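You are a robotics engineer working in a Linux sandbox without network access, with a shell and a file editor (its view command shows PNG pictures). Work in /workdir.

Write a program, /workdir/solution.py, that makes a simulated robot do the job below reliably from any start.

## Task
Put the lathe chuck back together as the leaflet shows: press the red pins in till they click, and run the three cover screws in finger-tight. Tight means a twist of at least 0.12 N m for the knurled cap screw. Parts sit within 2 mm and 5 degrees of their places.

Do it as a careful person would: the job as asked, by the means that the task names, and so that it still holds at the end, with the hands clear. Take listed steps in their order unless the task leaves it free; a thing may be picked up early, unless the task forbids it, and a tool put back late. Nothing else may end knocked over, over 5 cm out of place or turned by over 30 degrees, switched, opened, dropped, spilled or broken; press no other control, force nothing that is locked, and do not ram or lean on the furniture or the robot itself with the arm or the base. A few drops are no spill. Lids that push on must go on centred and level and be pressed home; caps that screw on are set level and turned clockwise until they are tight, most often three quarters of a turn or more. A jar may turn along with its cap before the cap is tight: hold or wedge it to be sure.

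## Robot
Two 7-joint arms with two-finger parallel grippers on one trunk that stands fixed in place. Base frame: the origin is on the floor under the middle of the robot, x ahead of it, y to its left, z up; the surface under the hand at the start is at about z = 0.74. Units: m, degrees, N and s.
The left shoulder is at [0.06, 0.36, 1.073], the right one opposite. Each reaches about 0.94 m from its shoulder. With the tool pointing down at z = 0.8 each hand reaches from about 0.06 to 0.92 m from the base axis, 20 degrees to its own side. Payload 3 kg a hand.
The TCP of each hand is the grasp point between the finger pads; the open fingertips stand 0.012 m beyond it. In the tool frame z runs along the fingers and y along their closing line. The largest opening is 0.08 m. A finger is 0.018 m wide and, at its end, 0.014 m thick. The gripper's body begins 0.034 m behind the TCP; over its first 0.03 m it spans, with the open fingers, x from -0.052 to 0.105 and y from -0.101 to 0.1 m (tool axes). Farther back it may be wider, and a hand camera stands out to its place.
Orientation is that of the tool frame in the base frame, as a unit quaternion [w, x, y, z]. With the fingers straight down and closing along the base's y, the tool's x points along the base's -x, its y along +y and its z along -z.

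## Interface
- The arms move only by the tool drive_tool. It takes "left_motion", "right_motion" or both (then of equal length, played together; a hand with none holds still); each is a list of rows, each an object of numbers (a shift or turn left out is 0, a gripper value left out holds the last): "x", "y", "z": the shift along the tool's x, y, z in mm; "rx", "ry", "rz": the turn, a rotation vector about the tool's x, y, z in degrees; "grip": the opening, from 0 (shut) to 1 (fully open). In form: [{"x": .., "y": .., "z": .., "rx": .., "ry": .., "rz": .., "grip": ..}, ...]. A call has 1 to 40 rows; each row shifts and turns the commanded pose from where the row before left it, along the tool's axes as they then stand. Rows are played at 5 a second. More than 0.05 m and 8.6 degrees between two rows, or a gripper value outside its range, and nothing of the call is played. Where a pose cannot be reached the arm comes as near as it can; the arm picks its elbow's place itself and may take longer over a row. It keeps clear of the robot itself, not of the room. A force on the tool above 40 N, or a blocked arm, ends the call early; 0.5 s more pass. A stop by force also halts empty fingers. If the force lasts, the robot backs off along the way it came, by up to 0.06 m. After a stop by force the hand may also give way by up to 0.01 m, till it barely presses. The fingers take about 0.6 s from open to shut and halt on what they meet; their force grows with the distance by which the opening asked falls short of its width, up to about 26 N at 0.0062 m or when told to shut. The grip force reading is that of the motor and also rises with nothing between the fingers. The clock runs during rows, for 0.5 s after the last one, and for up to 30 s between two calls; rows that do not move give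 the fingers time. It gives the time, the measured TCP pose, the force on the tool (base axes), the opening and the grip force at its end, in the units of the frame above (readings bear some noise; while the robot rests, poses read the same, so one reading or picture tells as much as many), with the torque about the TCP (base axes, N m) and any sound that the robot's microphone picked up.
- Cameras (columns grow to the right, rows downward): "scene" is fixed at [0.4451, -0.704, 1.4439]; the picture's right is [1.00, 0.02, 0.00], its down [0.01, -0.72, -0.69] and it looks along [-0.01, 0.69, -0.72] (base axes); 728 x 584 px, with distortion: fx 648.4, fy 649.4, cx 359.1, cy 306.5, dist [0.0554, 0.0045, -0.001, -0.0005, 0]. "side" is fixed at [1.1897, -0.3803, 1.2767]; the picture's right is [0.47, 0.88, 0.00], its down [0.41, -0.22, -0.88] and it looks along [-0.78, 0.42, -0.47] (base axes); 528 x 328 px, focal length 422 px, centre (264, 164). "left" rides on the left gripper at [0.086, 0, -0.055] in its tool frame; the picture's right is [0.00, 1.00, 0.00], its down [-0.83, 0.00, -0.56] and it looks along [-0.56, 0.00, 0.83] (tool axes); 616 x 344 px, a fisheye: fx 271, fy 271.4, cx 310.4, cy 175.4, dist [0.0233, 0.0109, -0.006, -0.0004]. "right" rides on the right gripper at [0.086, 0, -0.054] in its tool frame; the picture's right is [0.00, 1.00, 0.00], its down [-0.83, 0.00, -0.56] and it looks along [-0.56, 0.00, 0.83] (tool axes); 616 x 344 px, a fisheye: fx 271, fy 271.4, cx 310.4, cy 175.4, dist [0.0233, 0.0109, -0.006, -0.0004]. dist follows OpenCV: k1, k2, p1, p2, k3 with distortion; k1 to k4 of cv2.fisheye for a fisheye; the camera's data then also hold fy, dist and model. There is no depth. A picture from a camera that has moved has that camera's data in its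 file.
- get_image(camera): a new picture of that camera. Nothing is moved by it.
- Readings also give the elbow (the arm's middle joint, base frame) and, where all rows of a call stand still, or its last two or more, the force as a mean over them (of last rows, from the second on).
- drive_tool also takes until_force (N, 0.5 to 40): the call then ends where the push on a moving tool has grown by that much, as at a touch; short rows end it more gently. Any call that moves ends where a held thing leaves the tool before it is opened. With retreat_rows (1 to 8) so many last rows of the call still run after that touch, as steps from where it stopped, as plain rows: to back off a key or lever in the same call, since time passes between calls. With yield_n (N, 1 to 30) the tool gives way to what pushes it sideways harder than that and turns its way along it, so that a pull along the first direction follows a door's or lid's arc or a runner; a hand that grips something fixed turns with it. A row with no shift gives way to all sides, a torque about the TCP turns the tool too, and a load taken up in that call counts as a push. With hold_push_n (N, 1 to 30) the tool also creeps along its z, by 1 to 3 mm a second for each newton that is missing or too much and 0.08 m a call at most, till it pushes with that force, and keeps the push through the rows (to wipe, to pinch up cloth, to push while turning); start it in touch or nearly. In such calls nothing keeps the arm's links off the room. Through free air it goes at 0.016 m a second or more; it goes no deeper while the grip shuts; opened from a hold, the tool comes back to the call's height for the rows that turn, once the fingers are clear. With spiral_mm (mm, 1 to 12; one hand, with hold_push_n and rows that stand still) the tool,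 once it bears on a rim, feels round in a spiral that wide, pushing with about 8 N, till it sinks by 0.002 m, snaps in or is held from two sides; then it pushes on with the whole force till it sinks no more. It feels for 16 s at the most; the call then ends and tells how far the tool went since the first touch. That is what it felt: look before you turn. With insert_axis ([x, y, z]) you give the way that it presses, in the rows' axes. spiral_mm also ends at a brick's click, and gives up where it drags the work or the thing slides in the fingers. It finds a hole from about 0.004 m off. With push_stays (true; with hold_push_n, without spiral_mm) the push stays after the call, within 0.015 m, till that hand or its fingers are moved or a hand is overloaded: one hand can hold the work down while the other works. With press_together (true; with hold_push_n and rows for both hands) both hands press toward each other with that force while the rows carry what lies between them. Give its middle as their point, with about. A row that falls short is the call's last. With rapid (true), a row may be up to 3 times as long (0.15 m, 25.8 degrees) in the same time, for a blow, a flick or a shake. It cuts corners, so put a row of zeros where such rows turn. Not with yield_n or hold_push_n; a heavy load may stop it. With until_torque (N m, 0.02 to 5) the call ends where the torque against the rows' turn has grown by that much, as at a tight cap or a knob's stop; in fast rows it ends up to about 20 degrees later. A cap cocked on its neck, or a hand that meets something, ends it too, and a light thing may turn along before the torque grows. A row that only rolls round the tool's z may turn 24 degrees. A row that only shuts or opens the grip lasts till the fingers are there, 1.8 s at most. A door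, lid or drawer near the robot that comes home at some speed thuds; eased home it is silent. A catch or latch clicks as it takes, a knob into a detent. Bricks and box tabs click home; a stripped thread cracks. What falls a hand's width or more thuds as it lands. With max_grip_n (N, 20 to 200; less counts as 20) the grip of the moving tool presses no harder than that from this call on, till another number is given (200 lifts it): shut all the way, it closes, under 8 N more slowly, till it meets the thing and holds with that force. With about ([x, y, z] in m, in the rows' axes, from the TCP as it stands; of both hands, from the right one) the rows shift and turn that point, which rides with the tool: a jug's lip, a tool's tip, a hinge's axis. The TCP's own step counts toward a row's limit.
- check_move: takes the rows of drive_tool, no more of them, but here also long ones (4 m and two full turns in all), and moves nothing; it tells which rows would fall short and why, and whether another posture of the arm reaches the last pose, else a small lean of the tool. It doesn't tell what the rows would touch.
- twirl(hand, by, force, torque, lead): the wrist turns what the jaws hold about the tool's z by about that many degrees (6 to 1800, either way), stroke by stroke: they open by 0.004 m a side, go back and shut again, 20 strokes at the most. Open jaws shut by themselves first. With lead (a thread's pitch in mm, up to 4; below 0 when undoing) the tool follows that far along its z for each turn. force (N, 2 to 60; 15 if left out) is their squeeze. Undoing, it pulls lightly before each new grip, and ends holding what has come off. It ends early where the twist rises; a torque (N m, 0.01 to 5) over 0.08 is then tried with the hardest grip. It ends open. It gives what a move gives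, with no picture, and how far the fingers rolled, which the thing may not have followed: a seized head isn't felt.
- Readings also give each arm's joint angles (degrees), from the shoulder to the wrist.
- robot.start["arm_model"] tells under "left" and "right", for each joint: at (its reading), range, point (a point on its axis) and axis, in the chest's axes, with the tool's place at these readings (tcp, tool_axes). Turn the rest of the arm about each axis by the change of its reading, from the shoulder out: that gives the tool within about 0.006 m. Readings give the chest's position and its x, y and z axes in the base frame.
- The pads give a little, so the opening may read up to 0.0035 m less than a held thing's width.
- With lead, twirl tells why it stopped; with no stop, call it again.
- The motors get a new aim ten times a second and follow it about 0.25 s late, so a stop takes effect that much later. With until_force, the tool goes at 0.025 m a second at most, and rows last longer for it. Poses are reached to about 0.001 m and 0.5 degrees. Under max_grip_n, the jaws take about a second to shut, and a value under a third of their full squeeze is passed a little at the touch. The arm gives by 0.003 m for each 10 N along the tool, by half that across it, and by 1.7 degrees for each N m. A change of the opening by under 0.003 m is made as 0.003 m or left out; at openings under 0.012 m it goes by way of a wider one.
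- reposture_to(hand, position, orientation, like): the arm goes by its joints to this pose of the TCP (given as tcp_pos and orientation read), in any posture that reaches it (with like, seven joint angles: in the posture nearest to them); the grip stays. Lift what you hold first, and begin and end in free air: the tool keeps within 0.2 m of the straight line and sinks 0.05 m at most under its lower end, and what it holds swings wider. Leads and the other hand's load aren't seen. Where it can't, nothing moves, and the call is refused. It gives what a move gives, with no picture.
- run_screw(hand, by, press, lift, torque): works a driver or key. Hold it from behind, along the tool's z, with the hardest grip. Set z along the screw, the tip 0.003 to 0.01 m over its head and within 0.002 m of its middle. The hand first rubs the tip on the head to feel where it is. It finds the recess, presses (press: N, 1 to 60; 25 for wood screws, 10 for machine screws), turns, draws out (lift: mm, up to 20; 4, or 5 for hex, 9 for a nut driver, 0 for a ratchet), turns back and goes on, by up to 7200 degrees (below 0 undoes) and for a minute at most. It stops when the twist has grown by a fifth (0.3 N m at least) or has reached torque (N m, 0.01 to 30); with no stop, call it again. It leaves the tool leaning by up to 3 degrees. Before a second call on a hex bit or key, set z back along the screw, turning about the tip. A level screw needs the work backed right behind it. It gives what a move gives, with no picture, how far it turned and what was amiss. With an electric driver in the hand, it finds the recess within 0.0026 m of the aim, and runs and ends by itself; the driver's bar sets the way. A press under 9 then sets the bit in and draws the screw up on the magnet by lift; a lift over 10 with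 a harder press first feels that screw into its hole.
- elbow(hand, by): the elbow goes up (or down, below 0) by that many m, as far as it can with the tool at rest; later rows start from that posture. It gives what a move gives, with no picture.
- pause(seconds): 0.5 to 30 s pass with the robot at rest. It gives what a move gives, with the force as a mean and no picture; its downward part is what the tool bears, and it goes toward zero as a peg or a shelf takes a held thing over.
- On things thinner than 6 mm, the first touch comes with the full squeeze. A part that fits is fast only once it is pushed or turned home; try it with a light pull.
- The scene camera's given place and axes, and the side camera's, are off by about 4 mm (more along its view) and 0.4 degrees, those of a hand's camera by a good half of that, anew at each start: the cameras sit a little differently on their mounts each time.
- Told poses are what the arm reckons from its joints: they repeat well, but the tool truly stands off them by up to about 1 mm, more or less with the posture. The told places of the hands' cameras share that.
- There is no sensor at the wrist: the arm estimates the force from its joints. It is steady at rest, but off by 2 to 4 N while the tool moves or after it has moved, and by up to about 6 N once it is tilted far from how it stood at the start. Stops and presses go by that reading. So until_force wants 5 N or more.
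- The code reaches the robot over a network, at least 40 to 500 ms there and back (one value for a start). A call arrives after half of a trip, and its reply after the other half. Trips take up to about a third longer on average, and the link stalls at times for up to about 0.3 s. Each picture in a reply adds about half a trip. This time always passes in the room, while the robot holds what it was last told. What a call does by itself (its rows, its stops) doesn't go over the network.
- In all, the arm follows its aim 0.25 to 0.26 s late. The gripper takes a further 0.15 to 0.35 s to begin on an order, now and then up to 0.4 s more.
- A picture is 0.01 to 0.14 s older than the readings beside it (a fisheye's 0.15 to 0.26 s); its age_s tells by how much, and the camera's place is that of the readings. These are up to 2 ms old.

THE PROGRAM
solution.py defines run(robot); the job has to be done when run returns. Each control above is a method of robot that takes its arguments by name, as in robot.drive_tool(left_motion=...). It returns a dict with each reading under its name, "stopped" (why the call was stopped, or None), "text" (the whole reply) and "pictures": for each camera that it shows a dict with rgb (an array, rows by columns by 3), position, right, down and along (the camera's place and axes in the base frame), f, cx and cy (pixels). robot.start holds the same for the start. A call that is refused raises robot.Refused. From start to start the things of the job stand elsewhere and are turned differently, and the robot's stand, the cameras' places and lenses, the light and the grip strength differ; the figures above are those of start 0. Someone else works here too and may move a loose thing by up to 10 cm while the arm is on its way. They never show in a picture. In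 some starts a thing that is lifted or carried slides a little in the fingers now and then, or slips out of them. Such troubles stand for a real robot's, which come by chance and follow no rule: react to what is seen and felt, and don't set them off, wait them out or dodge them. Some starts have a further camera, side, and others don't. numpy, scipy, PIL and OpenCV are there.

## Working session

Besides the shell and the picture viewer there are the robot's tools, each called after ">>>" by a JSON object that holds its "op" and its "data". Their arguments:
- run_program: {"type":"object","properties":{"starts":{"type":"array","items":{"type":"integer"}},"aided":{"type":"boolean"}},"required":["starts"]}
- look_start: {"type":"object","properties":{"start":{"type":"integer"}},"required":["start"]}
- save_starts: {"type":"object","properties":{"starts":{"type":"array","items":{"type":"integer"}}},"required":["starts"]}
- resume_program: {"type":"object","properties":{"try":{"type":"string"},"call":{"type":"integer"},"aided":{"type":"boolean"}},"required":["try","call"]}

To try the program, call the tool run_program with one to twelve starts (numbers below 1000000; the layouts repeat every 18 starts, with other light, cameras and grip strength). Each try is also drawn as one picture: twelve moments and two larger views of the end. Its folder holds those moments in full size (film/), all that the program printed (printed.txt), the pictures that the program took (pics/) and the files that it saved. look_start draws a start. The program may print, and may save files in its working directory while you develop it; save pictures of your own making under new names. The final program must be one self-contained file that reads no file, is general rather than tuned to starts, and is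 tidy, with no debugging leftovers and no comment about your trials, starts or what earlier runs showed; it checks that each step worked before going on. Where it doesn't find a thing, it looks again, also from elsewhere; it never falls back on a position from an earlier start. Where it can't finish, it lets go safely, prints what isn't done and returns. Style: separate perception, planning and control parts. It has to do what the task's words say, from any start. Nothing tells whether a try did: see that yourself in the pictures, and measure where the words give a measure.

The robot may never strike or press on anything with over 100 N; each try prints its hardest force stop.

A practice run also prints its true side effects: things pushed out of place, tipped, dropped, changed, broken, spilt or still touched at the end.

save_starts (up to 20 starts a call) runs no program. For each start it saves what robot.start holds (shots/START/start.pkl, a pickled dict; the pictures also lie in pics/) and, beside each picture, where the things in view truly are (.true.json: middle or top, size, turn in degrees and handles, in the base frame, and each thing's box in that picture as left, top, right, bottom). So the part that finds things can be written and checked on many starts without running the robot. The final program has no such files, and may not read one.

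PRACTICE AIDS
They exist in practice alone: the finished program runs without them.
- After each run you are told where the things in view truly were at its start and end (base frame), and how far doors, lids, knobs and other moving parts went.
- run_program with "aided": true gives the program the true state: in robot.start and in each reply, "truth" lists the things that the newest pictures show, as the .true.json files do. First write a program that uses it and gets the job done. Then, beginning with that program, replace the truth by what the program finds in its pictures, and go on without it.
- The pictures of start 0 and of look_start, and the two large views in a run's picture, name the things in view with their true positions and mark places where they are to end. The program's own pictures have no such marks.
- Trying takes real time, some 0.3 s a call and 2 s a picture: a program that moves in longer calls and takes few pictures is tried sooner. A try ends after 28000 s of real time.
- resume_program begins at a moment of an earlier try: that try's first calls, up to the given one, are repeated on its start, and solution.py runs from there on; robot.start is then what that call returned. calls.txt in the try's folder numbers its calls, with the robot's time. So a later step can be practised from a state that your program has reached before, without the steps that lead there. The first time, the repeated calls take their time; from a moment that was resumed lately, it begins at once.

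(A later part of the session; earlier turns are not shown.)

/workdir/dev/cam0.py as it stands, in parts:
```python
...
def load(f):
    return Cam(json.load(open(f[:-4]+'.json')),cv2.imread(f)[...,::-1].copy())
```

```bash
cd /workdir && cat dev/build.py dev/core.py dev/tail.py dev/x1.py dev/lay.py dev/montage.py dev/show.py
```

```text
import sys,glob
mode=sys.argv[1] if len(sys.argv)>1 else 'debug'
src=''.join(open(f).read() for f in sorted(glob.glob('/workdir/src/*.py'))).rstrip()+'\n'
if mode not in ('debug','final'): src+='\n\n'+open(f'/workdir/dev/{mode}.py').read()
if mode!='final': src+=open('/workdir/dev/tail.py').read()
compile(src,'solution.py','exec'); open('/workdir/solution.py','w').write(src); print(mode,src.count('\n'),'lines')
"""Loads src/*.py into one namespace for offline tests."""
import glob,json,sys,time
sys.path.insert(0,'/workdir/dev')
for _f in sorted(glob.glob('/workdir/src/*.py')): exec(compile(open(_f).read(),_f,'exec'))
from montage import montage
from lay import truth
np.set_printoptions(precision=2,suppress=True,linewidth=200)
def pic(f):
    d=json.load(open(f[:-4]+'.json')); d['rgb']=cv2.imread(f)[...,::-1].copy(); return d
import pickle,functools
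@functools.cache
def start_of(s): return pickle.load(open(f'/workdir/shots/{s}/start.pkl','rb'))
@functools.cache
def told_mount(s,h):
    st=start_of(s); q=st[h+'_orientation']; T=frame(Rotation.from_quat([*q[1:],q[0]]).as_matrix(),1000*np.array(st[h+'_tcp_pos']))
    return inverse(T)@told_camera_pose(st['pictures'][h])
@functools.cache
def true_mount(s,h): return calibrate_mount([view(f'/workdir/shots/{s}/pics/000_{h}.png',cal=False)]).pose
def view(f,opening=80.,cal=True):
    import re
    s=int(re.search(r'(?:shots/|_start)(\d+)/',f).group(1)); h='left' if 'left' in f.split('/')[-1] else 'right'; p=pic(f)
    v=View(p,told_camera_pose(p)@inverse(told_mount(s,h)),true_mount(s,h) if cal else told_mount(s,h),opening); v.file=f; return v
COL={0:(255,255,255),1:(0,255,255),2:(255,0,255),3:(255,255,0),4:(0,0,255),5:(0,255,0),6:(0,128,255)}
def overlay(v,items,size=360,margin=12,gamma=.75,box=None):
    """items: (shape,pose) list; crops around the first"""
    pts=[];cols=[]
    for k,(sh,po) in enumerate(items):
        e=sh.outline(apply(inverse(po),place(v.pose))); P=apply(po,e.point); ok=v.sees(P); px=v.project(P)[ok]
        if k==0 and box is None:
            if not len(px): px=np.array([v.centre])
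            c=(px.min(0)+px.max(0))/2; h=(px.max(0)-px.min(0)).max()/2+margin; box=(c,h)
        pts+=list(px); cols+=[(200,200,200) if a==b else COL[max(a,b) if min(a,b)==0 else a] for a,b in zip(e.inside[ok],e.outside[ok])]
    c,h=box; s=size/(2*h); M=np.array([[s,0,size/2-s*c[0]],[0,s,size/2-s*c[1]]])
    im=cv2.imread(v.file) if hasattr(v,'file') else v.rgb[...,::-1]
    im=cv2.warpAffine((255*(im/255.)**gamma).astype(np.uint8),M,(size,size),flags=cv2.INTER_CUBIC)
    for p,k in zip(pts,cols): cv2.circle(im,tuple(int(x) for x in np.round((M@np.r_[p,1])*16)),20,k,-1,cv2.LINE_AA,4)
    return im
def rim_report(shape,items,reach=3):
    """items: (view,pose). Per (z,r) circle: least-squares dz, dr."""
    G={}
    for v,po in items:
        m=match_edges(shape,po,v,reach)
        if not m: continue
        rad=unit(m.point*[1,1,0]); e=lambda d:((v.project(apply(po,m.point+d))-m.pixel)*m.normal).sum(1)
        e0=e(0); J=np.stack([e(.1*Z)-e0,e(.1*rad)-e0],1)*10
        for p,j,r,w in zip(m.point,J,e0,m.weight):
            k=(round(p[2],2),round(np.hypot(*p[:2]),2))
            if any(abs(k[0]-z)<.01 and abs(k[1]-q)<.01 for z,q in zip(shape.z,shape.r)): G.setdefault(k,[]).append((*j,r,w))
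    for k,a in sorted(G.items()):
        a=np.array(a); x=np.zeros(2)
        for _ in range(8):
            w=a[:,3]/(1+((a[:,:2]@x+a[:,2])/.7)**2); x=-np.linalg.solve((a[:,:2].T*w)@a[:,:2]+.05*np.eye(2),(a[:,:2].T*w)@a[:,2])
        print('  ',shape.name,(float(k[0]),float(k[1])),'->',np.array(k)+x,'n',len(a),'w',round(a[:,3].mean(),2))


# ---- development hooks (not in the final program) ----
import pickle as _pk, time as _time, traceback as _tb
_REC={'views':[],'fits':[]}; _LOG=[]; _DEPTH=[0]; _LINK=[None]
np.set_printoptions(precision=2,suppress=True,linewidth=200)
def log(*a):
    t=_LINK[0].reply.get('time',0) if _LINK[0] else 0
    _LOG.append('%6.1f '%t+' '.join(str(round(float(x),2)) if isinstance(x,(float,np.floating)) else str(x) for x in a))
def _flush():
    open('log.txt','w').write('\n'.join(_LOG)+'\n'); _pk.dump(_REC,open('rec.pkl','wb'))
_N=[0]
_call=Link.call
def _lcall(self,tool,**kw):
    _LINK[0]=self; _N[0]+=1
    try: r=_call(self,tool,**kw)
    except Setback as e: log('#%d'%_N[0],'REFUSED',tool,kw if tool!='drive_tool' else '',e); raise
    side=kw.get('hand') or ('left' if 'left_motion' in kw else 'right'); rows=kw.get(side+'_motion',[])
    opt={k:v for k,v in kw.items() if k not in ('left_motion','right_motion','hand','position','orientation','like','insert_axis')}
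    extra=[l[:160] for l in r['text'].split('\n') if l and not l.startswith(('left_','right_','time','chest','left joints','right joints'))]
    log(' #%d'%_N[0],side[0],'J' if tool!='drive_tool' else 'g' if 'grip' in rows[0] else 'm%d'%len(rows),np.round(1000*np.array(r[side+'_tcp_pos']),1),'F',np.round(r[side+'_force'],1),'w',1000*r[side+'_width'],np.round(r[side+'_joint angles']).astype(int) if tool!='drive_tool' else 'j7 %d'%r[side+'_joint angles'][6],opt or '',' | '.join(extra))
    return r
Link.call=_lcall
_View=View.__init__
def _vinit(self,picture,tool,mount,opening):
    _View(self,picture,tool,mount,opening); _N[0]+=1; self.id=len(_REC['views'])
    _REC['views'].append(dict(call=_N[0],tool=tool,opening=opening,told=np.array([picture[k] for k in ('right','down','along','position')])))
View.__init__=_vinit
def _wrapfit(fn):
    def f(shape,views,guess,spread,*a,**k):
        _DEPTH[0]+=1
        try: r=fn(shape,views,guess,spread,*a,**k)
        finally: _DEPTH[0]-=1
        if _DEPTH[0]==0:
            g=np.array(guess); one=g if g.ndim==2 else None
            _REC['fits'].append(dict(fn=fn.__name__,shape=shape.name,views=[(v.id,v.tool,v.mount,v.opening) for v in views],guess=g,spread=spread,a=a,k=k,pose=r.pose,score=r.score))
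            log('FIT%d'%(len(_REC['fits'])-1),shape.name,'pics',[_REC['views'][v.id]['call'] for v in views],'at',place(r.pose),'axis',axis_of(r.pose),'score',r.score,'moved' if one is not None else '',difference(one,r.pose) if one is not None else '')
        return r
    return f
fit_shape=_wrapfit(fit_shape); best_fit=_wrapfit(best_fit)
_sb=Setback.__init__
def _sbinit(self,*a): _sb(self,*a); log('SETBACK',*a)
Setback.__init__=_sbinit
_run=run
def run(robot):
    t=_time.process_time()
    try: _run(robot)
    except Exception: log(_tb.format_exc()); print(_tb.format_exc()[-900:])
    finally:
        _flush(); print('cpu %.0f'%(_time.process_time()-t),'calls',_N[0],'pics',len(_REC['views'])); print('\n'.join(l[:150] for l in _LOG if 'SETBACK' in l or 'NOTE' in l)[-900:])
def run(robot):
    link=Link(robot); scene=Scene(); planner=Planner(scene)
    arms=[Arm(link,planner,s) for s in ('left','right')]; arms[0].other,arms[1].other=arms[1],arms[0]
    views=[]
    for arm in arms:
        arm.take_turn(); own=[]
        for x,y in ((420,200),(660,330)):
            t=downward(np.zeros(3),180,20); t=frame(origin=vector(x,y*arm.sign,1130)-place(t@arm.mount))@t
            arm.travel(t); own.append(arm.look())
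        arm.mount=calibrate_mount(own).pose; log('mount',place(arm.mount))
        for v in own: v.mount=arm.mount
        views+=own
    read_scene(scene,views,{GEAR:1,RING:1,COVER:1,PINION:3,PIN:3,SCREW:3})
    for arm in arms[::-1]:
        arm.take_turn(); c=place(scene.chuck)
        for yaw,z in ((180,75),(180,130),(90,75),(270,75),(0 if arm.sign>0 else 330,75),(30 if arm.sign>0 else 0,75)):
            t=downward(c+z*Z,yaw)
            if not np.isfinite(planner.costs(arm,t[None],80)[0][0]): continue
            arm.travel(t); arm.move(t); v=arm.look(); fit_shape(CHUCK,[v],scene.chuck,(3,3,3,.01,.01,2))
        t=downward(c+60*heading(150*arm.sign)+40*Z,180); arm.travel(t); arm.grip(0); arm.settle(t); arm.look()
        for f in (5,12):
            arm.feel(raised(t,-35),f,1.5); log('TOUCH',place(arm.tool),arm.reading('force'))
        arm.lift(30); arm.grip(80)
    arm.park()
import json,glob,sys,numpy as np
def truth(s):
    out=[]
    for f in glob.glob(f'/workdir/shots/{s}/pics/*.true.json'):
        for t in json.load(open(f))['things']:
            if not any(o['name']==t['name'] and np.allclose(o['centre'],t['centre'],atol=.003) for o in out): out.append(t)
    return out
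if __name__=='__main__':
    for s in range(18):
        T=truth(s)
        print(s,' | '.join(f"{t['name'].split()[-1][:5]} {t['centre'][0]*1000:.0f},{t['centre'][1]*1000:.0f},{t['centre'][2]*1000:.0f} y{t['yaw']:.0f} t{t['tilt']}" for t in sorted(T,key=lambda t:t['name']) if t['name']!='pinion'))
import sys,cv2,numpy as np
def montage(files,cols,scale=1.0,out='dev/m.png',labels=None):
    ims=[cv2.imread(f) if isinstance(f,str) else f for f in files]
    ims=[cv2.resize(i,None,fx=scale,fy=scale,interpolation=cv2.INTER_AREA if scale<1 else cv2.INTER_CUBIC) for i in ims]
    h=max(i.shape[0] for i in ims); w=max(i.shape[1] for i in ims)
    rows=(len(ims)+cols-1)//cols
    M=np.zeros((rows*h,cols*w,3),np.uint8)
    for k,i in enumerate(ims):
        r,c=divmod(k,cols); M[r*h:r*h+i.shape[0],c*w:c*w+i.shape[1]]=i
        if labels: cv2.putText(M,str(labels[k]),(c*w+5,r*h+20),0,0.6,(0,255,255),2)
    cv2.imwrite(out,M)
import sys,glob; sys.path.insert(0,'/workdir/dev')
from montage import *
def show(run,sel=None,crop=(60,344,130,490),cols=5,scale=1.08,gamma=0.75,out='/workdir/dev/m1.png'):
    d=glob.glob(f'/workdir/runs/{run:03d}_*')[0]
    f=[x for x in sorted(glob.glob(d+'/pics/*.png')) if not x.split('/')[-1].startswith('000')]
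    if isinstance(sel,slice): f=f[sel]
    elif sel is not None: f=[x for x in f if int(x.split('/')[-1].split('_')[0]) in sel]
    ims=[(255*(cv2.imread(x)[crop[0]:crop[1],crop[2]:crop[3]]/255.)**gamma).astype(np.uint8) for x in f]
    montage(ims,cols,scale,out,[x.split('/')[-1][:-4] for x in f])
```

```bash
cd /workdir && cat dev/e4.py dev/e5.py dev/e6.py dev/e9.py; sed -n 1,200p dev/lib1.py | head -150; python dev/lay.py | cut -c1-420
```

```text
def run(robot):
    st={'last':robot.start}; L=Arm(robot,'left',st); Rr=Arm(robot,'right',st)
    snap=lambda a:robot.get_image(camera=a.side)
    mv(Rr,[0.40,-0.30,1.0],DOWN)
    G=np.array([0.609,0.278,0.767]); C=np.array([0.5201,0.1006,0.809])
    mv(L,G+[0,0,0.04],DOWN); rep(L,'above')
    for k in range(3): L.drive([{}]); rep(L,'zero')
    for k in range(5): L.drive([{'x':0.2},{}]); print('step',L.p)
    for k in range(5): L.drive([{'x':-0.2},{}]); print('step',L.p)
    for k in range(3): mv(L,G+[0,0,0.04],DOWN); print('fix',L.p)
    mv(L,G,DOWN,step=0.01,until_force=8); rep(L,'down')
    L.drive([{'grip':0}]); rep(L,'shut'); snap(L)
    mv(L,G+[0,0,0.06],DOWN,step=0.015); rep(L,'lift'); snap(L)
    mv(L,[C[0],C[1],0.845],DOWN,step=0.02,fix=1); rep(L,'over'); snap(L)
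    mv(L,[C[0],C[1],0.79],DOWN,step=0.004,until_force=8); rep(L,'in'); snap(L)
    L.drive([{}]*5,hold_push_n=10,spiral_mm=3); rep(L,'spiral'); snap(L)
    L.drive([{'grip':0.75}]); rep(L,'open')
    mv(L,[C[0],C[1],0.86],DOWN,step=0.02); snap(L)
    G=np.array([0.364,0.267,0.7535])
    mv(L,G+[0,0,0.1],DOWN,grip=1.0); mv(L,G+[0,0,0.02],DOWN,fix=1); mv(L,G,DOWN,step=0.01,until_force=8); rep(L,'down')
    L.drive([{'grip':0}]); rep(L,'shut'); snap(L)
    mv(L,G+[0,0,0.08],DOWN,step=0.015); rep(L,'lift')
    mv(L,[C[0],C[1],0.828],DOWN,step=0.02,fix=1); rep(L,'over'); snap(L)
    mv(L,[C[0],C[1],0.80],DOWN,step=0.003,until_force=8); rep(L,'in')
    L.drive([{}]*5,hold_push_n=10,spiral_mm=3); rep(L,'spiral'); snap(L)
    L.drive([{'grip':0.75}]); rep(L,'open')
    mv(L,[C[0],C[1],0.86],DOWN,step=0.02); snap(L)
    mv(L,[0.45,0.4,1.0],DOWN)
    a=np.radians(13); u=np.array([np.cos(a),np.sin(a),0]); R=rz(13)@DOWN
    G=np.array([0.370,-0.135,0.764])-u*0.021
    mv(Rr,G+[0,0,0.03],R,grip=0.45,fix=1); mv(Rr,G,R,step=0.01,until_force=8); rep(Rr,'down')
    Rr.drive([{'grip':0}]); rep(Rr,'shut'); snap(Rr)
    mv(Rr,G+[0,0,0.08],R,step=0.015); rep(Rr,'lift'); snap(Rr)
    a=np.radians(60); u=np.array([np.cos(a),np.sin(a),0]); R=rz(60)@DOWN
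    B=C-u*0.069+[0,0,-0.017+0.003]
    mv(Rr,B-u*0.05+[0,0,0.05],R); mv(Rr,B-u*0.05,R,fix=1); rep(Rr,'before'); snap(Rr)
    for d in (0.04,0.03,0.025,0.02,0.015,0.0105):
        mv(Rr,B-u*d,R,step=0.003,until_force=8); rep(Rr,'in %.3f'%d)
    snap(Rr); Rr.drive([{'grip':0.4}]); snap(Rr)
    mv(Rr,B-u*0.03,R,step=0.01); Rr.drive([{'grip':0}]); snap(Rr)
    mv(Rr,B-u*0.005,R,step=0.003,until_force=12); rep(Rr,'push'); print(np.round((Rr.p-B)@u,4)); snap(Rr)
    mv(Rr,B-u*0.04,R,step=0.01); snap(Rr); mv(Rr,B-u*0.0+[0,0,0.1],R,step=0.02) if False else None
    mv(Rr,B-u*0.04+[0,0,0.1],R); p,R=Rr.look(C,0.17,60,25); mv(Rr,p,R,grip=1.0); snap(Rr)
C=np.array([0.5201,0.1006,0.809])
def disc(L,G,zover,zseat):
    L.go(G+[0,0,0.1],DOWN,grip=1.0); L.go(G+[0,0,0.02],DOWN,fix=1); L.go(G,DOWN,step=0.01); L.grip(0)
    L.go(G+[0,0,0.085],DOWN,step=0.02); L.go([C[0],C[1],zover],DOWN,step=0.02,fix=2)
    L.go([C[0],C[1],zseat-0.004],DOWN,step=0.004,until_force=8); L.rep('seat'); L.grip(0.06); L.go([C[0],C[1],0.86],DOWN,step=0.02)
def pinion(A,P,bore,flip):
    u=hd(13); R=rz(13+(180 if flip else 0))@DOWN
    G=np.array(P)+[0,0,0.008]-u*(0.023-0.006)
    A.jump(G+[0,0,0.12],R)
    A.go(G+[0,0,0.02],R,grip=0.4,fix=2); A.go(G,R,step=0.01,until_force=8); A.grip(0); A.rep('shut')
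    A.go(G+[0,0,0.1],R,step=0.015); A.rep('lift'); A.snap()
    u=-hd(bore); R=rz(0 if flip else (bore+360)%360-180)@DOWN
    B=C-u*0.069+[0,0,-0.015+0.008]
    if flip: A.jump(B-u*0.045+[0,0,0.12],R)
    A.go(B-u*0.045+[0,0,0.08],R); A.go(B-u*0.045,R,fix=2); A.rep('before'); A.snap()
    A.go(B-u*0.0105,R,step=0.002,until_force=10); A.rep('in %.4f'%((A.p-B)@u)); A.snap()
    A.grip(0.03); A.go(B-u*0.032-Z*0.003,R,step=0.01); A.grip(0); A.snap()
    A.go(B-u*0.005-Z*0.003,R,step=0.002,until_force=12); A.rep('push %.4f'%((A.p-B)@u))
    A.go(B-u*0.03,R,step=0.01); A.snap(); A.go(B-u*0.03+Z*0.1,R)
def run(robot):
    st={'last':robot.start}; L=Arm(robot,'left',st); Rr=Arm(robot,'right',st)
    Rr.go([0.40,-0.30,1.0],DOWN)
    disc(L,np.array([0.609,0.278,0.767]),0.845,0.800)
    disc(L,np.array([0.364,0.267,0.7535]),0.828,0.811)
    L.go([0.45,0.45,1.05],DOWN)
    pinion(Rr,[0.370,-0.135,0.761],-120,False)
    pinion(Rr,[0.384,-0.198,0.761],120,False)
    pinion(Rr,[0.399,-0.262,0.761],0,True)
    p,R=Rr.look(C,0.15,30,20); Rr.go(p,R,grip=1.0); Rr.snap()
    Rr.go([0.45,-0.2,1.0],DOWN)
def handover(H,Rv,P,ang,head,rad,shank):
    # P: middle of the part, ang: shank direction
    u=hd(ang); R=rz(ang+180)@DOWN
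    neck=np.array(P)+u*(head-(head+shank)/2)
    G=neck+u*0.0108; G[2]=0.7532
    H.jump(G+Z*0.12,R); H.go(G+Z*0.02,R,grip=0.35,fix=2); H.snap(); H.go(G,R,step=0.005,until_force=8); H.rep('down'); H.grip(0); H.rep('shut'); H.snap()
    H.go(G+Z*0.12,R,step=0.02); H.snap()
    off=np.array([-0.0108,0,0.7532-P[2]])
    N=np.array([0.45,-0.10,0.92])
    RH=rx(45)@rz(90)@DOWN
    H.jump(N-RH@off,RH); H.go(N-RH@off,RH,fix=2); H.rep('holder'); H.snap()
    zr=RH[:,0]; yr=-RH[:,2]; xr=np.cross(yr,zr)
    if xr[0]>0: xr,yr=-xr,-yr
    RR=np.stack([xr,yr,zr],1)
    T=N-zr*0.0135
    Rv.grip(2*rad+0.008)
    Rv.jump(T-zr*0.08,RR); Rv.go(T-zr*0.03,RR,fix=2); Rv.snap(); H.snap()
    Rv.go(T,RR,step=0.005,until_force=8); Rv.rep('recv'); print('err',RR.T@(Rv.p-T)*1000); Rv.snap(); H.snap(); H.r.get_image(camera='side')
    Rv.grip(0); Rv.rep('recv shut'); H.rep('holder'); H.grip(0.03); Rv.rep('after'); Rv.go(T-zr*0.04,RR,step=0.01); Rv.snap(); H.snap()
    H.jump([0.45,-0.35,1.0],DOWN)
def run(robot):
    st={'last':robot.start}; L=Arm(robot,'left',st); Rr=Arm(robot,'right',st)
    Rr.go([0.40,-0.30,1.0],DOWN)
    disc(L,np.array([0.609,0.278,0.767]),0.845,0.800)
    disc(L,np.array([0.364,0.267,0.7535]),0.828,0.811)
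    L.go([0.45,0.45,1.05],DOWN)
    pinion(Rr,[0.370,-0.135,0.761],-120,False)
    pinion(Rr,[0.384,-0.198,0.761],120,False)
    pinion(Rr,[0.399,-0.262,0.761],0,True)
    Rr.go([0.45,-0.2,1.0],DOWN)
    print('=====')
    handover(Rr,L,[0.5712,-0.2925,0.7463],-95,0.011,0.00625,0.010)
    Hh=C+hd(120)*0.06
    L.jump(Hh+Z*0.08,DOWN); L.go(Hh+Z*0.027,DOWN,fix=3); L.snap()
    L.go(Hh+Z*0.010,DOWN,step=0.002,until_force=6); L.rep('pin'); L.snap()
    L.drive([{}]*5,hold_push_n=10,spiral_mm=3); L.rep('spiral'); L.snap()
    L.grip(0.025); L.go(Hh+Z*0.04,DOWN,step=0.01); L.grip(0); L.snap()
    for f in (8,15,25,35):
        L.go(Hh+Z*0.012,DOWN,step=0.002,until_force=f); L.rep('press %d'%f)
    L.go(Hh+Z*0.06,DOWN,step=0.01); L.snap()
    G=np.array([0.569,0.494,0.7635]); R=rz(0)@DOWN
    L.go(G+Z*0.13,DOWN,grip=1.0); L.go(G+Z*0.02,R,fix=1); L.go(G,R,step=0.01); L.grip(0); L.rep('cover'); L.snap()
    L.go(G+Z*0.11,R,step=0.02); R=rz(14.3)@DOWN; L.go([C[0],C[1],0.86],R,step=0.02,fix=2); L.snap()
    L.go([C[0],C[1],0.825],R,step=0.003,until_force=8); L.rep('cover down'); L.snap(); L.grip(0.07); L.go([C[0],C[1],0.90],R); L.snap()
    L.go([0.45,0.45,1.05],DOWN)
def run(robot):
    st={'last':robot.start}; L=Arm(robot,'left',st); Rr=Arm(robot,'right',st)
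    def roll(n,d,z=0,say=True,**kw):
        o=L.r.drive_tool(left_motion=[{'rz':float(d),'z':float(z)}]*n,**kw); st['last']=o
        return o
    def back():
        j=st['last']['left_joint angles'][6]
        n=max(1,int(np.ceil(abs(40-j)/24))); roll(n,-(40-j)/n)
    def trial(tag,d,n):
        out=[]
        for t in (0.1,0.15,0.2,0.25,0.3,0.35,0.4,0.5):
            L.grip(0.023); back()
            if tag=='tight': L.grip(0)
            o=roll(n,d,until_torque=t); out.append((t,(o['stopped'] or '-')[11:17],o['left_ft_torque'][2],'crack' in o['text']))
        print(tag,d,out)
    trial('tight',6,12); trial('tight',20,6); trial('free',6,12); trial('free',20,10)
import numpy as np, cv2, pickle, time
from scipy.spatial.transform import Rotation as Rot
np.set_printoptions(precision=4,suppress=True,linewidth=200)
def quat2R(q): return Rot.from_quat([q[1],q[2],q[3],q[0]]).as_matrix()
def R2quat(R):
    q=Rot.from_matrix(R).as_quat(); return [float(q[3]),float(q[0]),float(q[1]),float(q[2])]
def rz(d): return Rot.from_euler('z',d,degrees=True).as_matrix()
def ry(d): return Rot.from_euler('y',d,degrees=True).as_matrix()
def rx(d): return Rot.from_euler('x',d,degrees=True).as_matrix()
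def hd(d): return np.array([np.cos(np.radians(d)),np.sin(np.radians(d)),0])
Z=np.array([0,0,1.])
DOWN=np.diag([-1.,1,-1])
CAMP=np.array([0.086,0,-0.0545]); CAMR=np.array([[0,1,0],[-0.827,0,-0.562],[-0.562,0,0.827]]).T
class Kin:
    def __init__(s,start,side):
        m=start['arm_model'][side]; c=np.array(start['chest position'])
        s.at=np.radians(m['at']); s.lim=np.radians(m['range']); s.pt=np.array(m['point'])+c; s.ax=np.array(m['axis']); s.ax/=np.linalg.norm(s.ax,axis=1)[:,None]
        s.p0=np.array(m['tcp'])+c; s.R0=np.array(m['tool_axes']).T
    def fk(s,q):
        R=np.eye(3); t=np.zeros(3); P=[];A=[]
        Rs=Rot.from_rotvec(s.ax*(q-s.at)[:,None]).as_matrix()
        for i in range(7):
            P.append(R@s.pt[i]+t); A.append(R@s.ax[i]); t=t+R@(s.pt[i]-Rs[i]@s.pt[i]); R=R@Rs[i]
        return R@s.p0+t,R@s.R0,np.array(P),np.array(A)
    def ik(s,p,R,q,pref=None,it=100):
        q=np.array(q,float)
        for k in range(it):
            p1,R1,P,A=s.fk(q); e=np.r_[p-p1,0.3*Rot.from_matrix(R@R1.T).as_rotvec()]
            J=np.vstack([np.cross(A,p1-P).T,0.3*A.T]); Ji=J.T@np.linalg.inv(J@J.T+1e-4*np.eye(6)); dq=Ji@e
            if pref is not None and k<it-10: dq+=(np.eye(7)-Ji@J)@((pref-q)*np.array([1,.2,1,.2,.5,.2,.1]))*0.3
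            q=np.clip(q+dq*min(1,0.3/np.abs(dq).max()),s.lim[:,0]+0.05,s.lim[:,1]-0.05)
        return q,np.linalg.norm(e)
class Arm:
    def __init__(s,robot,side,st):
        s.r=robot; s.side=side; s.st=st; s.cp=s.p; s.cR=s.R
        s.kin=Kin(pickle.loads(KIN) if 'arm_model' not in robot.start else robot.start,side)
    @property
    def p(s): return np.array(s.st['last'][s.side+'_tcp_pos'])
    @property
    def R(s): return quat2R(s.st['last'][s.side+'_orientation'])
    @property
    def q(s): return np.radians(s.st['last'][s.side+'_joint angles'])
    def rep(s,tag):
        o=s.st['last']; n=s.side
        extra=[l[:110] for l in o['text'].split('\n') if not l.startswith(('left_','right_','time','chest','left joints','right joints'))]
        print(tag,o[n+'_tcp_pos'],'F',o[n+'_force'],'T',o[n+'_ft_torque'],'w',o[n+'_width'],'g',o[n+'_grip_force'],'t',o['time'],extra or '')
    def drive(s,rows,**kw):
        o=s.r.drive_tool(**{s.side+'_motion':rows},**kw); s.st['last']=o
        if o['stopped'] or 'hold_push_n' in kw: s.cp,s.cR=s.p,s.R
        return o
    def go(s,p,R,step=0.04,turn=8.0,grip=None,fix=0,**kw):
        p=np.array(p,float); p0,R0=s.cp,s.cR; rv=Rot.from_matrix(R0.T@R).as_rotvec()
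        n=max(1,int(np.ceil(max(np.linalg.norm(p-p0)/step,np.degrees(np.linalg.norm(rv))/turn)))); out=[]
        for i in range(n):
            Ri=R0@Rot.from_rotvec(rv*i/n).as_matrix(); d=Ri.T@(p-p0)/n*1000; w=np.degrees(rv)/n
            r={k:float(v) for k,v in dict(x=d[0],y=d[1],z=d[2],rx=w[0],ry=w[1],rz=w[2]).items()}
            if grip is not None: r['grip']=grip
            out.append(r)
        s.cp,s.cR=p,R; o=s.drive(out+[{}],**kw)
        for _ in range(fix):
            if np.linalg.norm(s.p-p)<0.0004: break
            s.go(s.cp+0.7*(p-s.p),R)
        return o
    def grip(s,w,**kw): return s.drive([{'grip':w/0.08}],**kw)
    def jump(s,p,R):
        pref=np.radians([15,15,10,130,0,45,0])
        best=None
        for j7 in (-150,-60,30,100):
            q0=pref.copy(); q0[6]=np.radians(j7); q,e=s.kin.ik(np.array(p),R,q0,pref)
            c=e*1000+np.abs(q-pref)[:6].sum()
            if best is None or c<best[0]: best=c,q,e
        o=s.r.reposture_to(hand=s.side,position=[float(v) for v in p],orientation=R2quat(R),like=[float(v) for v in np.degrees(best[1])]); t0=s.st['last']['time']; s.st['last']=o
        s.cp,s.cR=np.array(p),R
        print('jump',s.side,np.round(np.degrees(best[1])),round(best[2],4),'got',o[s.side+'_joint angles'],'err',np.round((s.p-p)*1000,1),'dt',round(o['time']-t0,1),o['stopped'])
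    def snap(s): return s.r.get_image(camera=s.side)
    def look(s,target,dist,yaw,pitch):
        R=rz(yaw)@ry(pitch)@DOWN
        c=np.array(target)-dist*(R@CAMR[:,2])
        return c-R@CAMP,R
KIN=b'\x80\x04\x95\xed\x06\x00\x00\x00\x00\x00\x00}\x94(\x8c\tarm_model\x94}\x94(\x8c\x04left\x94}\x94(\x8c\x02at\x94]\x94(G@)ffffffG?\xfd\x99\x99\x99\x99\x99\x9aG@\x16\x8f\\(\xf5\xc2\x8fG@\\/\\(\xf5\xc2\x8fG\xbf\xca\xe1G\xae\x14z\xe1G@PZ\xe1G\xae\x14{G@2\x80\x00\x00\x00\x00\x00e\x8c\x05range\x94]\x94(]\x94(G\xc0d\x80\x00\x00\x00\x00\x00G@d\x80\x00\x00\x00\x00\x00e]\x94(G\xc0X\xc0\x00\x00\x00\x00\x00G@X\xc0\x00\x00\x00\x00\x00e]\x94(G\xc0d\x80\x00\x00\x00\x00\x00G@d\x80\x00\x00\x00\x00\x00e]\x94(G@\x18\x00\x00\x00\x00\x00\x00G@e\xc0\x00\x00\x00\x00\x00e]\x94(G\xc0d\x80\x00\x00\x00\x00\x00G@d\x80\x00\x00\x00\x00\x00e]\x94(G\xc0@\x80\x00\x00\x00\x00\x00G@f`\x00\x00\x00\x00\x00e]\x94(G\xc0j \x00\x00\x00\x00\x00G@]\xc0\x00\x00\x00\x00\x00ee\x8c\x05point\x94]\x94(]\x94(G?\xae\xb8Q\xeb\x85\x1e\xb8G?\xd7\n=p\xa3\xd7\nG\x00\x00\x00\x00\x00\x00\x00\x00e]\x94(G?\xae\xb8Q\xeb\x85\x1e\xb8G?\xd7\n=p\xa3\xd7\nG\x00\x00\x00\x00\x00\x00\x00\x00e]\x94(G?\xb1\xeb\x85\x1e\xb8Q\xecG?\xd6\xe61\xf8\xa0\x90.G?\xd46\x114\x04\xeaKe]\x94(G?\xc2\xf87\xb4\xa23\x9cG?\xd5<6\x114\x04\xeaG?\xd4\x0bx\x03F\xdc]e]\x94(G?\xe0c\xf1A [\xc0G?\xca\xfe\xc5m\\\xfa\xadG?\xcd<6\x114\x04\xeae]\x94(G?\xe0c\xf1A [\xc0G?\xca\xfe\xc5m\\\xfa\xadG?\xcd<6\x114\x04\xeae]\x94(G?\xe3\x0f\xf9rGE9G?\xc7o\xd2\x1f\xf2\xe4\x8fG?\xbf\x14\x12\x05\xbc\x01\xa3ee\x8c\x04axis\x94]\x94(]\x94(G\x00\x00\x00\x00\x00\x00\x00\x00G\x00\x00\x00\x00\x00\x00\x00\x00G\xbf\xf0\x00\x00\x00\x00\x00\x00e]\x94(G?\xcc%\xae\xe61\xf8\xa1G?\xef7K\xc6\xa7\xef\x9eG\x00\x00\x00\x00\x00\x00\x00\x00e]\x94(G\xbf\xa0 \xc4\x9b\xa5\xe3TG?}\x14\xe3\xbc\xd3Z\x86G\xbf\xef\xfb\xe7l\x8bC\x96e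]\x94(G?\xd4"h\t\xd4\x95\x18G?\xee_\xd8\xad\xab\x9fVG\xbfj6\xe2\xeb\x1cC-e]\x94(G\xbf\xeb\x9c\x0e\xbe\xdf\xa4@G?\xd2c\x1f\x8a\t\x02\xdeG?\xda\x9f\xbev\xc8\xb49e]\x94(G?\xd49X\x10bM\xd3G?\xee\\\x91\xd1N;\xcdG?*6\xe2\xeb\x1cC-e]\x94(G?\x1a6\xe2\xeb\x1cC-G\xbf*6\xe2\xeb\x1cC-G?\xf0\x00\x00\x00\x00\x00\x00ee\x8c\x06slides\x94]\x94(\x89\x89\x89\x89\x89\x89\x89e\x8c\x03tcp\x94]\x94(G?\xe3\x0f\xf9rGE9G?\xc7o\xd2\x1f\xf2\xe4\x8fG?\x95\xe9\xe1\xb0\x89\xa0\'e\x8c\ttool_axes\x94]\x94(]\x94(G\xbf\xf0\x00\x00\x00\x00\x00\x00G\xbfUL\x98_\x06\xf6\x94G?\x1a6\xe2\xeb\x1cC-e]\x94(G\xbfUL\x98_\x06\xf6\x94G?\xf0\x00\x00\x00\x00\x00\x00G?*6\xe2\xeb\x1cC-e]\x94(G\xbf\x1a6\xe2\xeb\x1cC-G?*6\xe2\xeb\x1cC-G\xbf\xf0\x00\x00\x00\x00\x00\x00eeu\x8c\x05right\x94}\x94(h\x05]\x94(G@"\xeb\x85\x1e\xb8Q\xecG\xc08\xab\x85\x1e\xb8Q\xecG@\x15\xb8Q\xeb\x85\x1e\xb8G@a\xfc\xcc\xcc\xcc\xcc\xcdG@\x04ffffffG@NTz\xe1G\xae\x14G@*.\x14z\xe1G\xaeeh\x07]\x94(]\x94(G\xc0d\x80\x00\x00\x00\x00\x00G@d\x80\x00\x00\x00\x00\x00e]\x94(G\xc0X\xc0\x00\x00\x00\x00\x00G@X\xc0\x00\x00\x00\x00\x00e]\x94(G\xc0d\x80\x00\x00\x00\x00\x00G@d\x80\x00\x00\x00\x00\x00e]\x94(G@\x18\x00\x00\x00\x00\x00\x00G@e\xc0\x00\x00\x00\x00\x00e]\x94(G\xc0d\x80\x00\x00\x00\x00\x00G@d\x80\x00\x00\x00\x00\x00e]\x94(G\xc0@\x80\x00\x00\x00\x00\x00G@f`\x00\x00\x00\x00\x00e]\x94(G\xc0j \x00\x00\x00\x00\x00G@]\xc0\x00\x00\x00\x00\x00eeh\x10]\x94(]\x94(G?\xae\xb8Q\xeb\x85\x1e\xb8G\xbf\xd7\n=p\xa3\xd7\nG\x00\x00\x00\x00\x00\x00\x00\x00e]\x94(G?\xae\xb8Q\xeb\x85\x1e\xb8G\xbf\xd7\n=p\xa3\xd7\nG\x00\x00\x00\x00\x00\x00\x00\x00e]\x94(G\xbf\xb1\xf2\x12\xd7s\x18\xfcG\xbf\xd8m\xc5\xd68\x86YG?\xd2_\xd8\xad\xab\x9fVe]\x94(G?b\x05\xbc\x01\xa3n/G\xbf\xd7&\x17\xc1\xbd\xa5\x12G?\xd4\x91\xd1N;\xcd6e]\x94(G?\xd7y\xa6\xb5\x0b\x0f(G\xbf\xd1w1\x8f\xc5\x04\x81G?\xcaJ\x8c\x15L\x98_e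]\x94(G?\xd7y\xa6\xb5\x0b\x0f(G\xbf\xd1w1\x8f\xc5\x04\x81G?\xcaJ\x8c\x15L\x98_e]\x94(G?\xdc\xf7e\xfd\x8a\xda\xbaG\xbf\xd0/\x83{J#:G?\xb97K\xc6\xa7\xef\x9eeeh\x19]\x94(]\x94(G\x00\x00\x00\x00\x00\x00\x00\x00G\x00\x00\x00\x00\x00\x00\x00\x00G?\xf0\x00\x00\x00\x00\x00\x00e]\x94(G\xbf\xc5\x07\xc8K]\xccdG?\xef\x90\x96\xbb\x98\xc7\xe3G\x00\x00\x00\x00\x00\x00\x00\x00e]\x94(G\xbf\xdaZ\xeec\x1f\x8a\tG\xbf\xb1\x8f\xc5\x04\x81o\x00G?\xed\x14\x12\x05\xbc\x01\xa3e]\x94(G\xbf\xcf\xcb\x92:)\xc7zG?\xee\xf87\xb4\xa23\x9cG\xbf\xa49X\x10bM\xd3e]\x94(G?\xeb-w1\x8f\xc5\x05G?\xc9X\x10bM\xd2\xf2G\xbf\xdfRT`\xaad\xc3e]\x94(G\xbf\xcd\x1bqu\x8e!\x96G?\xef)^\x9e\x1b\x08\x9aG\xbfF\xf0\x06\x8d\xb8\xba\xc7e]\x94(G?J6\xe2\xeb\x1cC-G\xbf@bM\xd2\xf1\xa9\xfcG\xbf\xf0\x00\x00\x00\x00\x00\x00eeh"]\x94(\x89\x89\x89\x89\x89\x89\x89eh$]\x94(G?\xdc\xf7e\xfd\x8a\xda\xbaG\xbf\xd01&\xe9x\xd4\xfeG\xbfX\x93t\xbcj~\xfaeh&]\x94(]\x94(G\xbf\xf0\x00\x00\x00\x00\x00\x00G\xbfPbM\xd2\xf1\xa9\xfcG\xbfJ6\xe2\xeb\x1cC-e]\x94(G\xbfPbM\xd2\xf1\xa9\xfcG?\xf0\x00\x00\x00\x00\x00\x00G\xbf@bM\xd2\xf1\xa9\xfce]\x94(G?J6\xe2\xeb\x1cC-G\xbf@bM\xd2\xf1\xa9\xfcG\xbf\xf0\x00\x00\x00\x00\x00\x00eeuu\x8c\x0echest position\x94]\x94(G\xbf*6\xe2\xeb\x1cC-G\xbf*6\xe2\xeb\x1cC-G?\xf1+\x02\x0cI\xba^eu.'
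0 cover 561,497,750 y-104 t0 | screw 669,166,748 y59 t90 | screw 357,-34,748 y94 t90 | screw 487,-352,748 y40 t90 | leafl 845,52,873 y-80 t0 | block 427,-188,749 y-77 t0 | pin 571,-294,746 y-95 t90 | pin 684,-2,746 y-132 t90 | pin 640,-72,746 y-151 t90 | gear 609,278,752 y50 t0 | ring 364,267,744 y50 t0
1 cover 513,383,750 y122 t0 | screw 703,92,748 y94 t90 | screw 405,-85,748 y84 t90 | screw 391,-202,748 y-59 t90 | leafl 872,158,873 y-103 t0 | block 613,-159,749 y-78 t0 | pin 491,-222,746 y-30 t90 | pin 431,70,746 y-166 t90 | pin 394,12,746 y-167 t90 | gear 424,202,752 y-180 t0 | ring 670,181,744 y-40 t0
2 cover 508,328,750 y92 t0 | screw 334,118,748 y76 t90 | screw 361,-12,748 y-131 t90 | screw 421,-198,748 y-36 t90 | leafl 808,155,873 y-86 t0 | block 590,-224,749 y-86 t0 | pin 378,43,746 y-8 t90 | pin 366,-103,746 y-86 t90 | pin 357,-298,746 y-129 t90 | gear 607,175,752 y-33 t0 | ring 468,189,744 y-67 t0
3 cover 433,389,750 y-172 t0 | screw 467,-366,748 y-84 t90 | screw 326,-85,748 y-101 t90 | screw 620,30,748 y-130 t90 | leafl 767,131,873 y-92 t0 | lid 1035,-260,1065 y90 t0 | block 494,-220,749 y-90 t0 | pin 343,-259,746 y-94 t90 | pin 587,-70,746 y143 t90 | pin 312,-150,746 y-56 t90 | gear 558,192,752 y62 t0 | ring 303,59,744 y-169 t0
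4 cover 701,335,750 y-33 t0 | screw 382,-191,748 y141 t90 | screw 776,-301,748 y-125 t90 | screw 723,-382,748 y-119 t90 | leafl 836,-14,873 y-92 t0 | block 563,-256,749 y-91 t0 | pin 680,-283,746 y-80 t90 | pin 469,-87,746 y176 t90 | pin 503,-402,746 y-103 t90 | gear 475,141,752 y-11 t0 | ring 390,-46,744 y-42 t0
5 cover 476,330,750 y-179 t0 | screw 313,-330,748 y-13 t90 | screw 589,-398,747 y28 t72 | screw 675,-242,748 y79 t90 | leafl 707,27,873 y-82 t0 | block 476,-361,749 y-85 t0 | pin 551,-171,746 y-47 t90 | pin 307,-119,746 y-26 t90 | pin 353,-130,746 y165 t90 | gear 325,20,752 y-155 t0 | ring 442,186,744 y-177 t0
6 cover 663,407,750 y126 t0 | screw 741,16,748 y-176 t90 | screw 878,-325,748 y141 t90 | screw 700,-79,748 y57 t90 | leafl 906,-10,873 y-88 t0 | block 660,-222,749 y-92 t0 | pin 457,46,746 y-95 t90 | pin 521,-179,746 y140 t90 | pin 771,-73,746 y-10 t90 | gear 678,209,752 y56 t0 | ring 487,232,744 y-150 t0
7 cover 371,348,750 y-1 t0 | bottl 1035,-310,961 y90 t0 | screw 584,-90,748 y49 t90 | screw 384,-90,748 y41 t90 | screw 578,-140,748 y-51 t90 | leafl 759,119,873 y-95 t0 | lid 1035,-310,1065 y90 t0 | block 456,-241,749 y-88 t0 | pin 428,-73,756 y-101 t90 | pin 476,135,746 y0 t90 | pin 609,53,746 y-157 t90 | gear 568,301,752 y-74 t0 | ring 347,107,744 y-62 t0
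8 cover 396,470,750 y-69 t0 | bottl 1035,-210,961 y90 t0 | screw 593,-115,748 y-149 t90 | screw 470,-33,748 y-127 t90 | screw 618,-194,748 y91 t90 | leafl 767,171,873 y-89 t0 | lid 1035,-210,1065 y90 t0 | block 464,-187,749 y-90 t0 | pin 327,23,746 y-71 t90 | pin 584,-71,746 y150 t90 | pin 333,116,746 y-140 t90 | gear 487,280,752 y111 t0 | ring 293,288,744 y-18 t0
9 cover 513,478,750 y-128 t0 | screw 741,-158,748 y-25 t90 | screw 397,-32,751 y134 t180 | screw 476,-51,752 y0 t124 | leafl 786,207,873 y-90 t0 | block 465,-160,749 y-102 t0 | pin 639,129,746 y-59 t90 | pin 398,37,746 y-154 t90 | pin 798,-153,746 y82 t90 | gear 505,285,752 y5 t0 | ring 371,107,744 y-154 t0
10 cover 583,177,750 y48 t0 | screw 527,-422,748 y36 t90 | screw 470,-127,748 y-122 t90 | screw 640,-107,748 y59 t90 | leafl 818,-11,873 y-81 t0 | block 544,-270,749 y-90 t0 | pin 810,-276,746 y101 t90 | pin 375,29,746 y-119 t90 | pin 415,-276,746 y-154 t90 | gear 387,120,752 y-92 t0 | ring 421,297,744 y-72 t0
11 cover 546,434,750 y170 t0 | screw 370,-67,748 y21 t90 | screw 681,-199,748 y-174 t90 | screw 504,-421,748 y-177 t90 | leafl 782,117,873 y-97 t0 | block 489,-237,749 y-90 t0 | pin 640,-131,746 y-104 t90 | pin 474,-343,756 y-129 t90 | pin 339,-180,746 y157 t90 | gear 439,219,752 y175 t0 | ring 611,138,744 y11 t0
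12 cover 519,497,750 y-134 t0 | screw 639,-39,748 y101 t90 | screw 454,-268,748 y-169 t90 | screw 559,-46,748 y122 t90 | leafl 930,135,873 y-80 t0 | block 648,-192,749 y-89 t0 | pin 429,62,746 y-104 t90 | pin 831,-146,746 y-10 t90 | pin 713,-4,746 y37 t90 | gear 513,215,752 y46 t0 | ring 605,358,744 y116 t0
13 cover 573,445,750 y-163 t0 | screw 424,64,748 y119 t90 | screw 713,-19,748 y-80 t90 | screw 764,-232,748 y-37 t90 | leafl 874,53,873 y-88 t0 | block 503,-215,749 y-71 t0 | pin 525,144,746 y118 t90 | pin 525,-384,746 y-4 t90 | pin 503,-54,746 y-100 t90 | gear 664,167,752 y-47 t0 | ring 408,-16,744 y104 t0
14 cover 620,464,750 y-74 t0 | screw 760,-40,748 y141 t90 | screw 441,101,748 y-127 t90 | screw 708,41,748 y-8 t90 | leafl 864,221,873 y-95 t0 | block 574,-170,749 y-84 t0 | pin 588,17,746 y-166 t90 | pin 463,48,746 y54 t90 | pin 812,-187,746 y74 t90 | gear 642,319,752 y87 t0 | ring 413,272,744 y6 t0
15 cover 544,352,750 y-150 t0 | screw 420,35,748 y133 t90 | screw 707,-92,748 y-90 t90 | screw 532,-185,748 y-129 t90 | block 564,-341,749 y-77 t0 | pin 420,-131,746 y-148 t90 | pin 624,-216,746 y46 t90 | pin 724,-360,746 y-8 t90 | gear 614,106,752 y-73 t0 | ring 397,121,744 y-142 t0
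16 cover 539,408,750 y23 t0 | screw 750,-371,748 y-104 t90 | screw 647,-179,748 y47 t90 | screw 341,-344,748 y5 t90 | leafl 821,-74,873 y-94 t0 | block 549,-358,749 y-88 t0 | pin 599,-62,756 y-70 t90 | pin 513,-468,751 y-129 t126 | pin 361,-279,746 y-71 t90 | gear 374,214,752 y164 t0 | ring 440,75,744 y129 t0
17 cover 489,400,750 y-12 t0 | screw 337,-4,748 y-72 t90 | screw 424,-469,748 y-165 t90 | screw 535,-375,748 y-58 t90 | leafl 756,-36,873 y-97 t0 | block 521,-211,749 y-98 t0 | pin 488,-366,746 y-54 t90 | pin 385,-169,746 y-177 t90 | pin 308,-256,746 y-99 t90 | gear 475,179,752 y161 t0 | ring 343,122,744 y105 t0
```

```bash
cd /workdir && python - <<'E'
import pickle,numpy as np
np.set_printoptions(precision=3,suppress=True,linewidth=200)
s=pickle.load(open('shots/0/start.pkl','rb'))
for h in ('left','right'):
    m=s['arm_model'][h]
    for k,v in m.items(): print(h,k,np.array(v).tolist())
E
ls runs
```

```text
left at [12.7, 1.85, 5.64, 112.74, -0.21, 65.42, 18.5]
left range [[-164.0, 164.0], [-99.0, 99.0], [-164.0, 164.0], [6.0, 174.0], [-164.0, 164.0], [-33.0, 179.0], [-209.0, 119.0]]
left point [[0.06, 0.36, 0.0], [0.06, 0.36, 0.0], [0.07, 0.3578, 0.3158], [0.1482, 0.3318, 0.3132], [0.5122, 0.2109, 0.2284], [0.5122, 0.2109, 0.2284], [0.5957, 0.1831, 0.1214]]
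left axis [[0.0, 0.0, -1.0], [0.2199, 0.9755, 0.0], [-0.0315, 0.0071, -0.9995], [0.3146, 0.9492, -0.0032], [-0.8628, 0.2873, 0.416], [0.316, 0.9488, 0.0002], [0.0001, -0.0002, 1.0]]
left slides [False, False, False, False, False, False, False]
left tcp [0.5957, 0.1831, 0.0214]
left tool_axes [[-1.0, -0.0013, 0.0001], [-0.0013, 1.0, 0.0002], [-0.0001, 0.0002, -1.0]]
right at [9.46, -24.67, 5.43, 143.9, 2.55, 60.66, 13.09]
right range [[-164.0, 164.0], [-99.0, 99.0], [-164.0, 164.0], [6.0, 174.0], [-164.0, 164.0], [-33.0, 179.0], [-209.0, 119.0]]
right point [[0.06, -0.36, 0.0], [0.06, -0.36, 0.0], [-0.0701, -0.3817, 0.2871], [0.0022, -0.3617, 0.3214], [0.3668, -0.2729, 0.2054], [0.3668, -0.2729, 0.2054], [0.4526, -0.2529, 0.0985]]
right axis [[0.0, 0.0, 1.0], [-0.1643, 0.9864, 0.0], [-0.4118, -0.0686, 0.9087], [-0.2484, 0.9678, -0.0395], [0.8493, 0.198, -0.4894], [-0.2274, 0.9738, -0.0007], [0.0008, -0.0005, -1.0]]
right slides [False, False, False, False, False, False, False]
right tcp [0.4526, -0.253, -0.0015]
right tool_axes [[-1.0, -0.001, -0.0008], [-0.001, 1.0, -0.0005], [0.0008, -0.0005, -1.0]]
002_start0
003_start0
004_start0
005_start0
006_start0
007_start0
008_start0
009_start0
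010_start0
012_start11
012_start16
012_start5
012_start6
012_start7
012_start9
```

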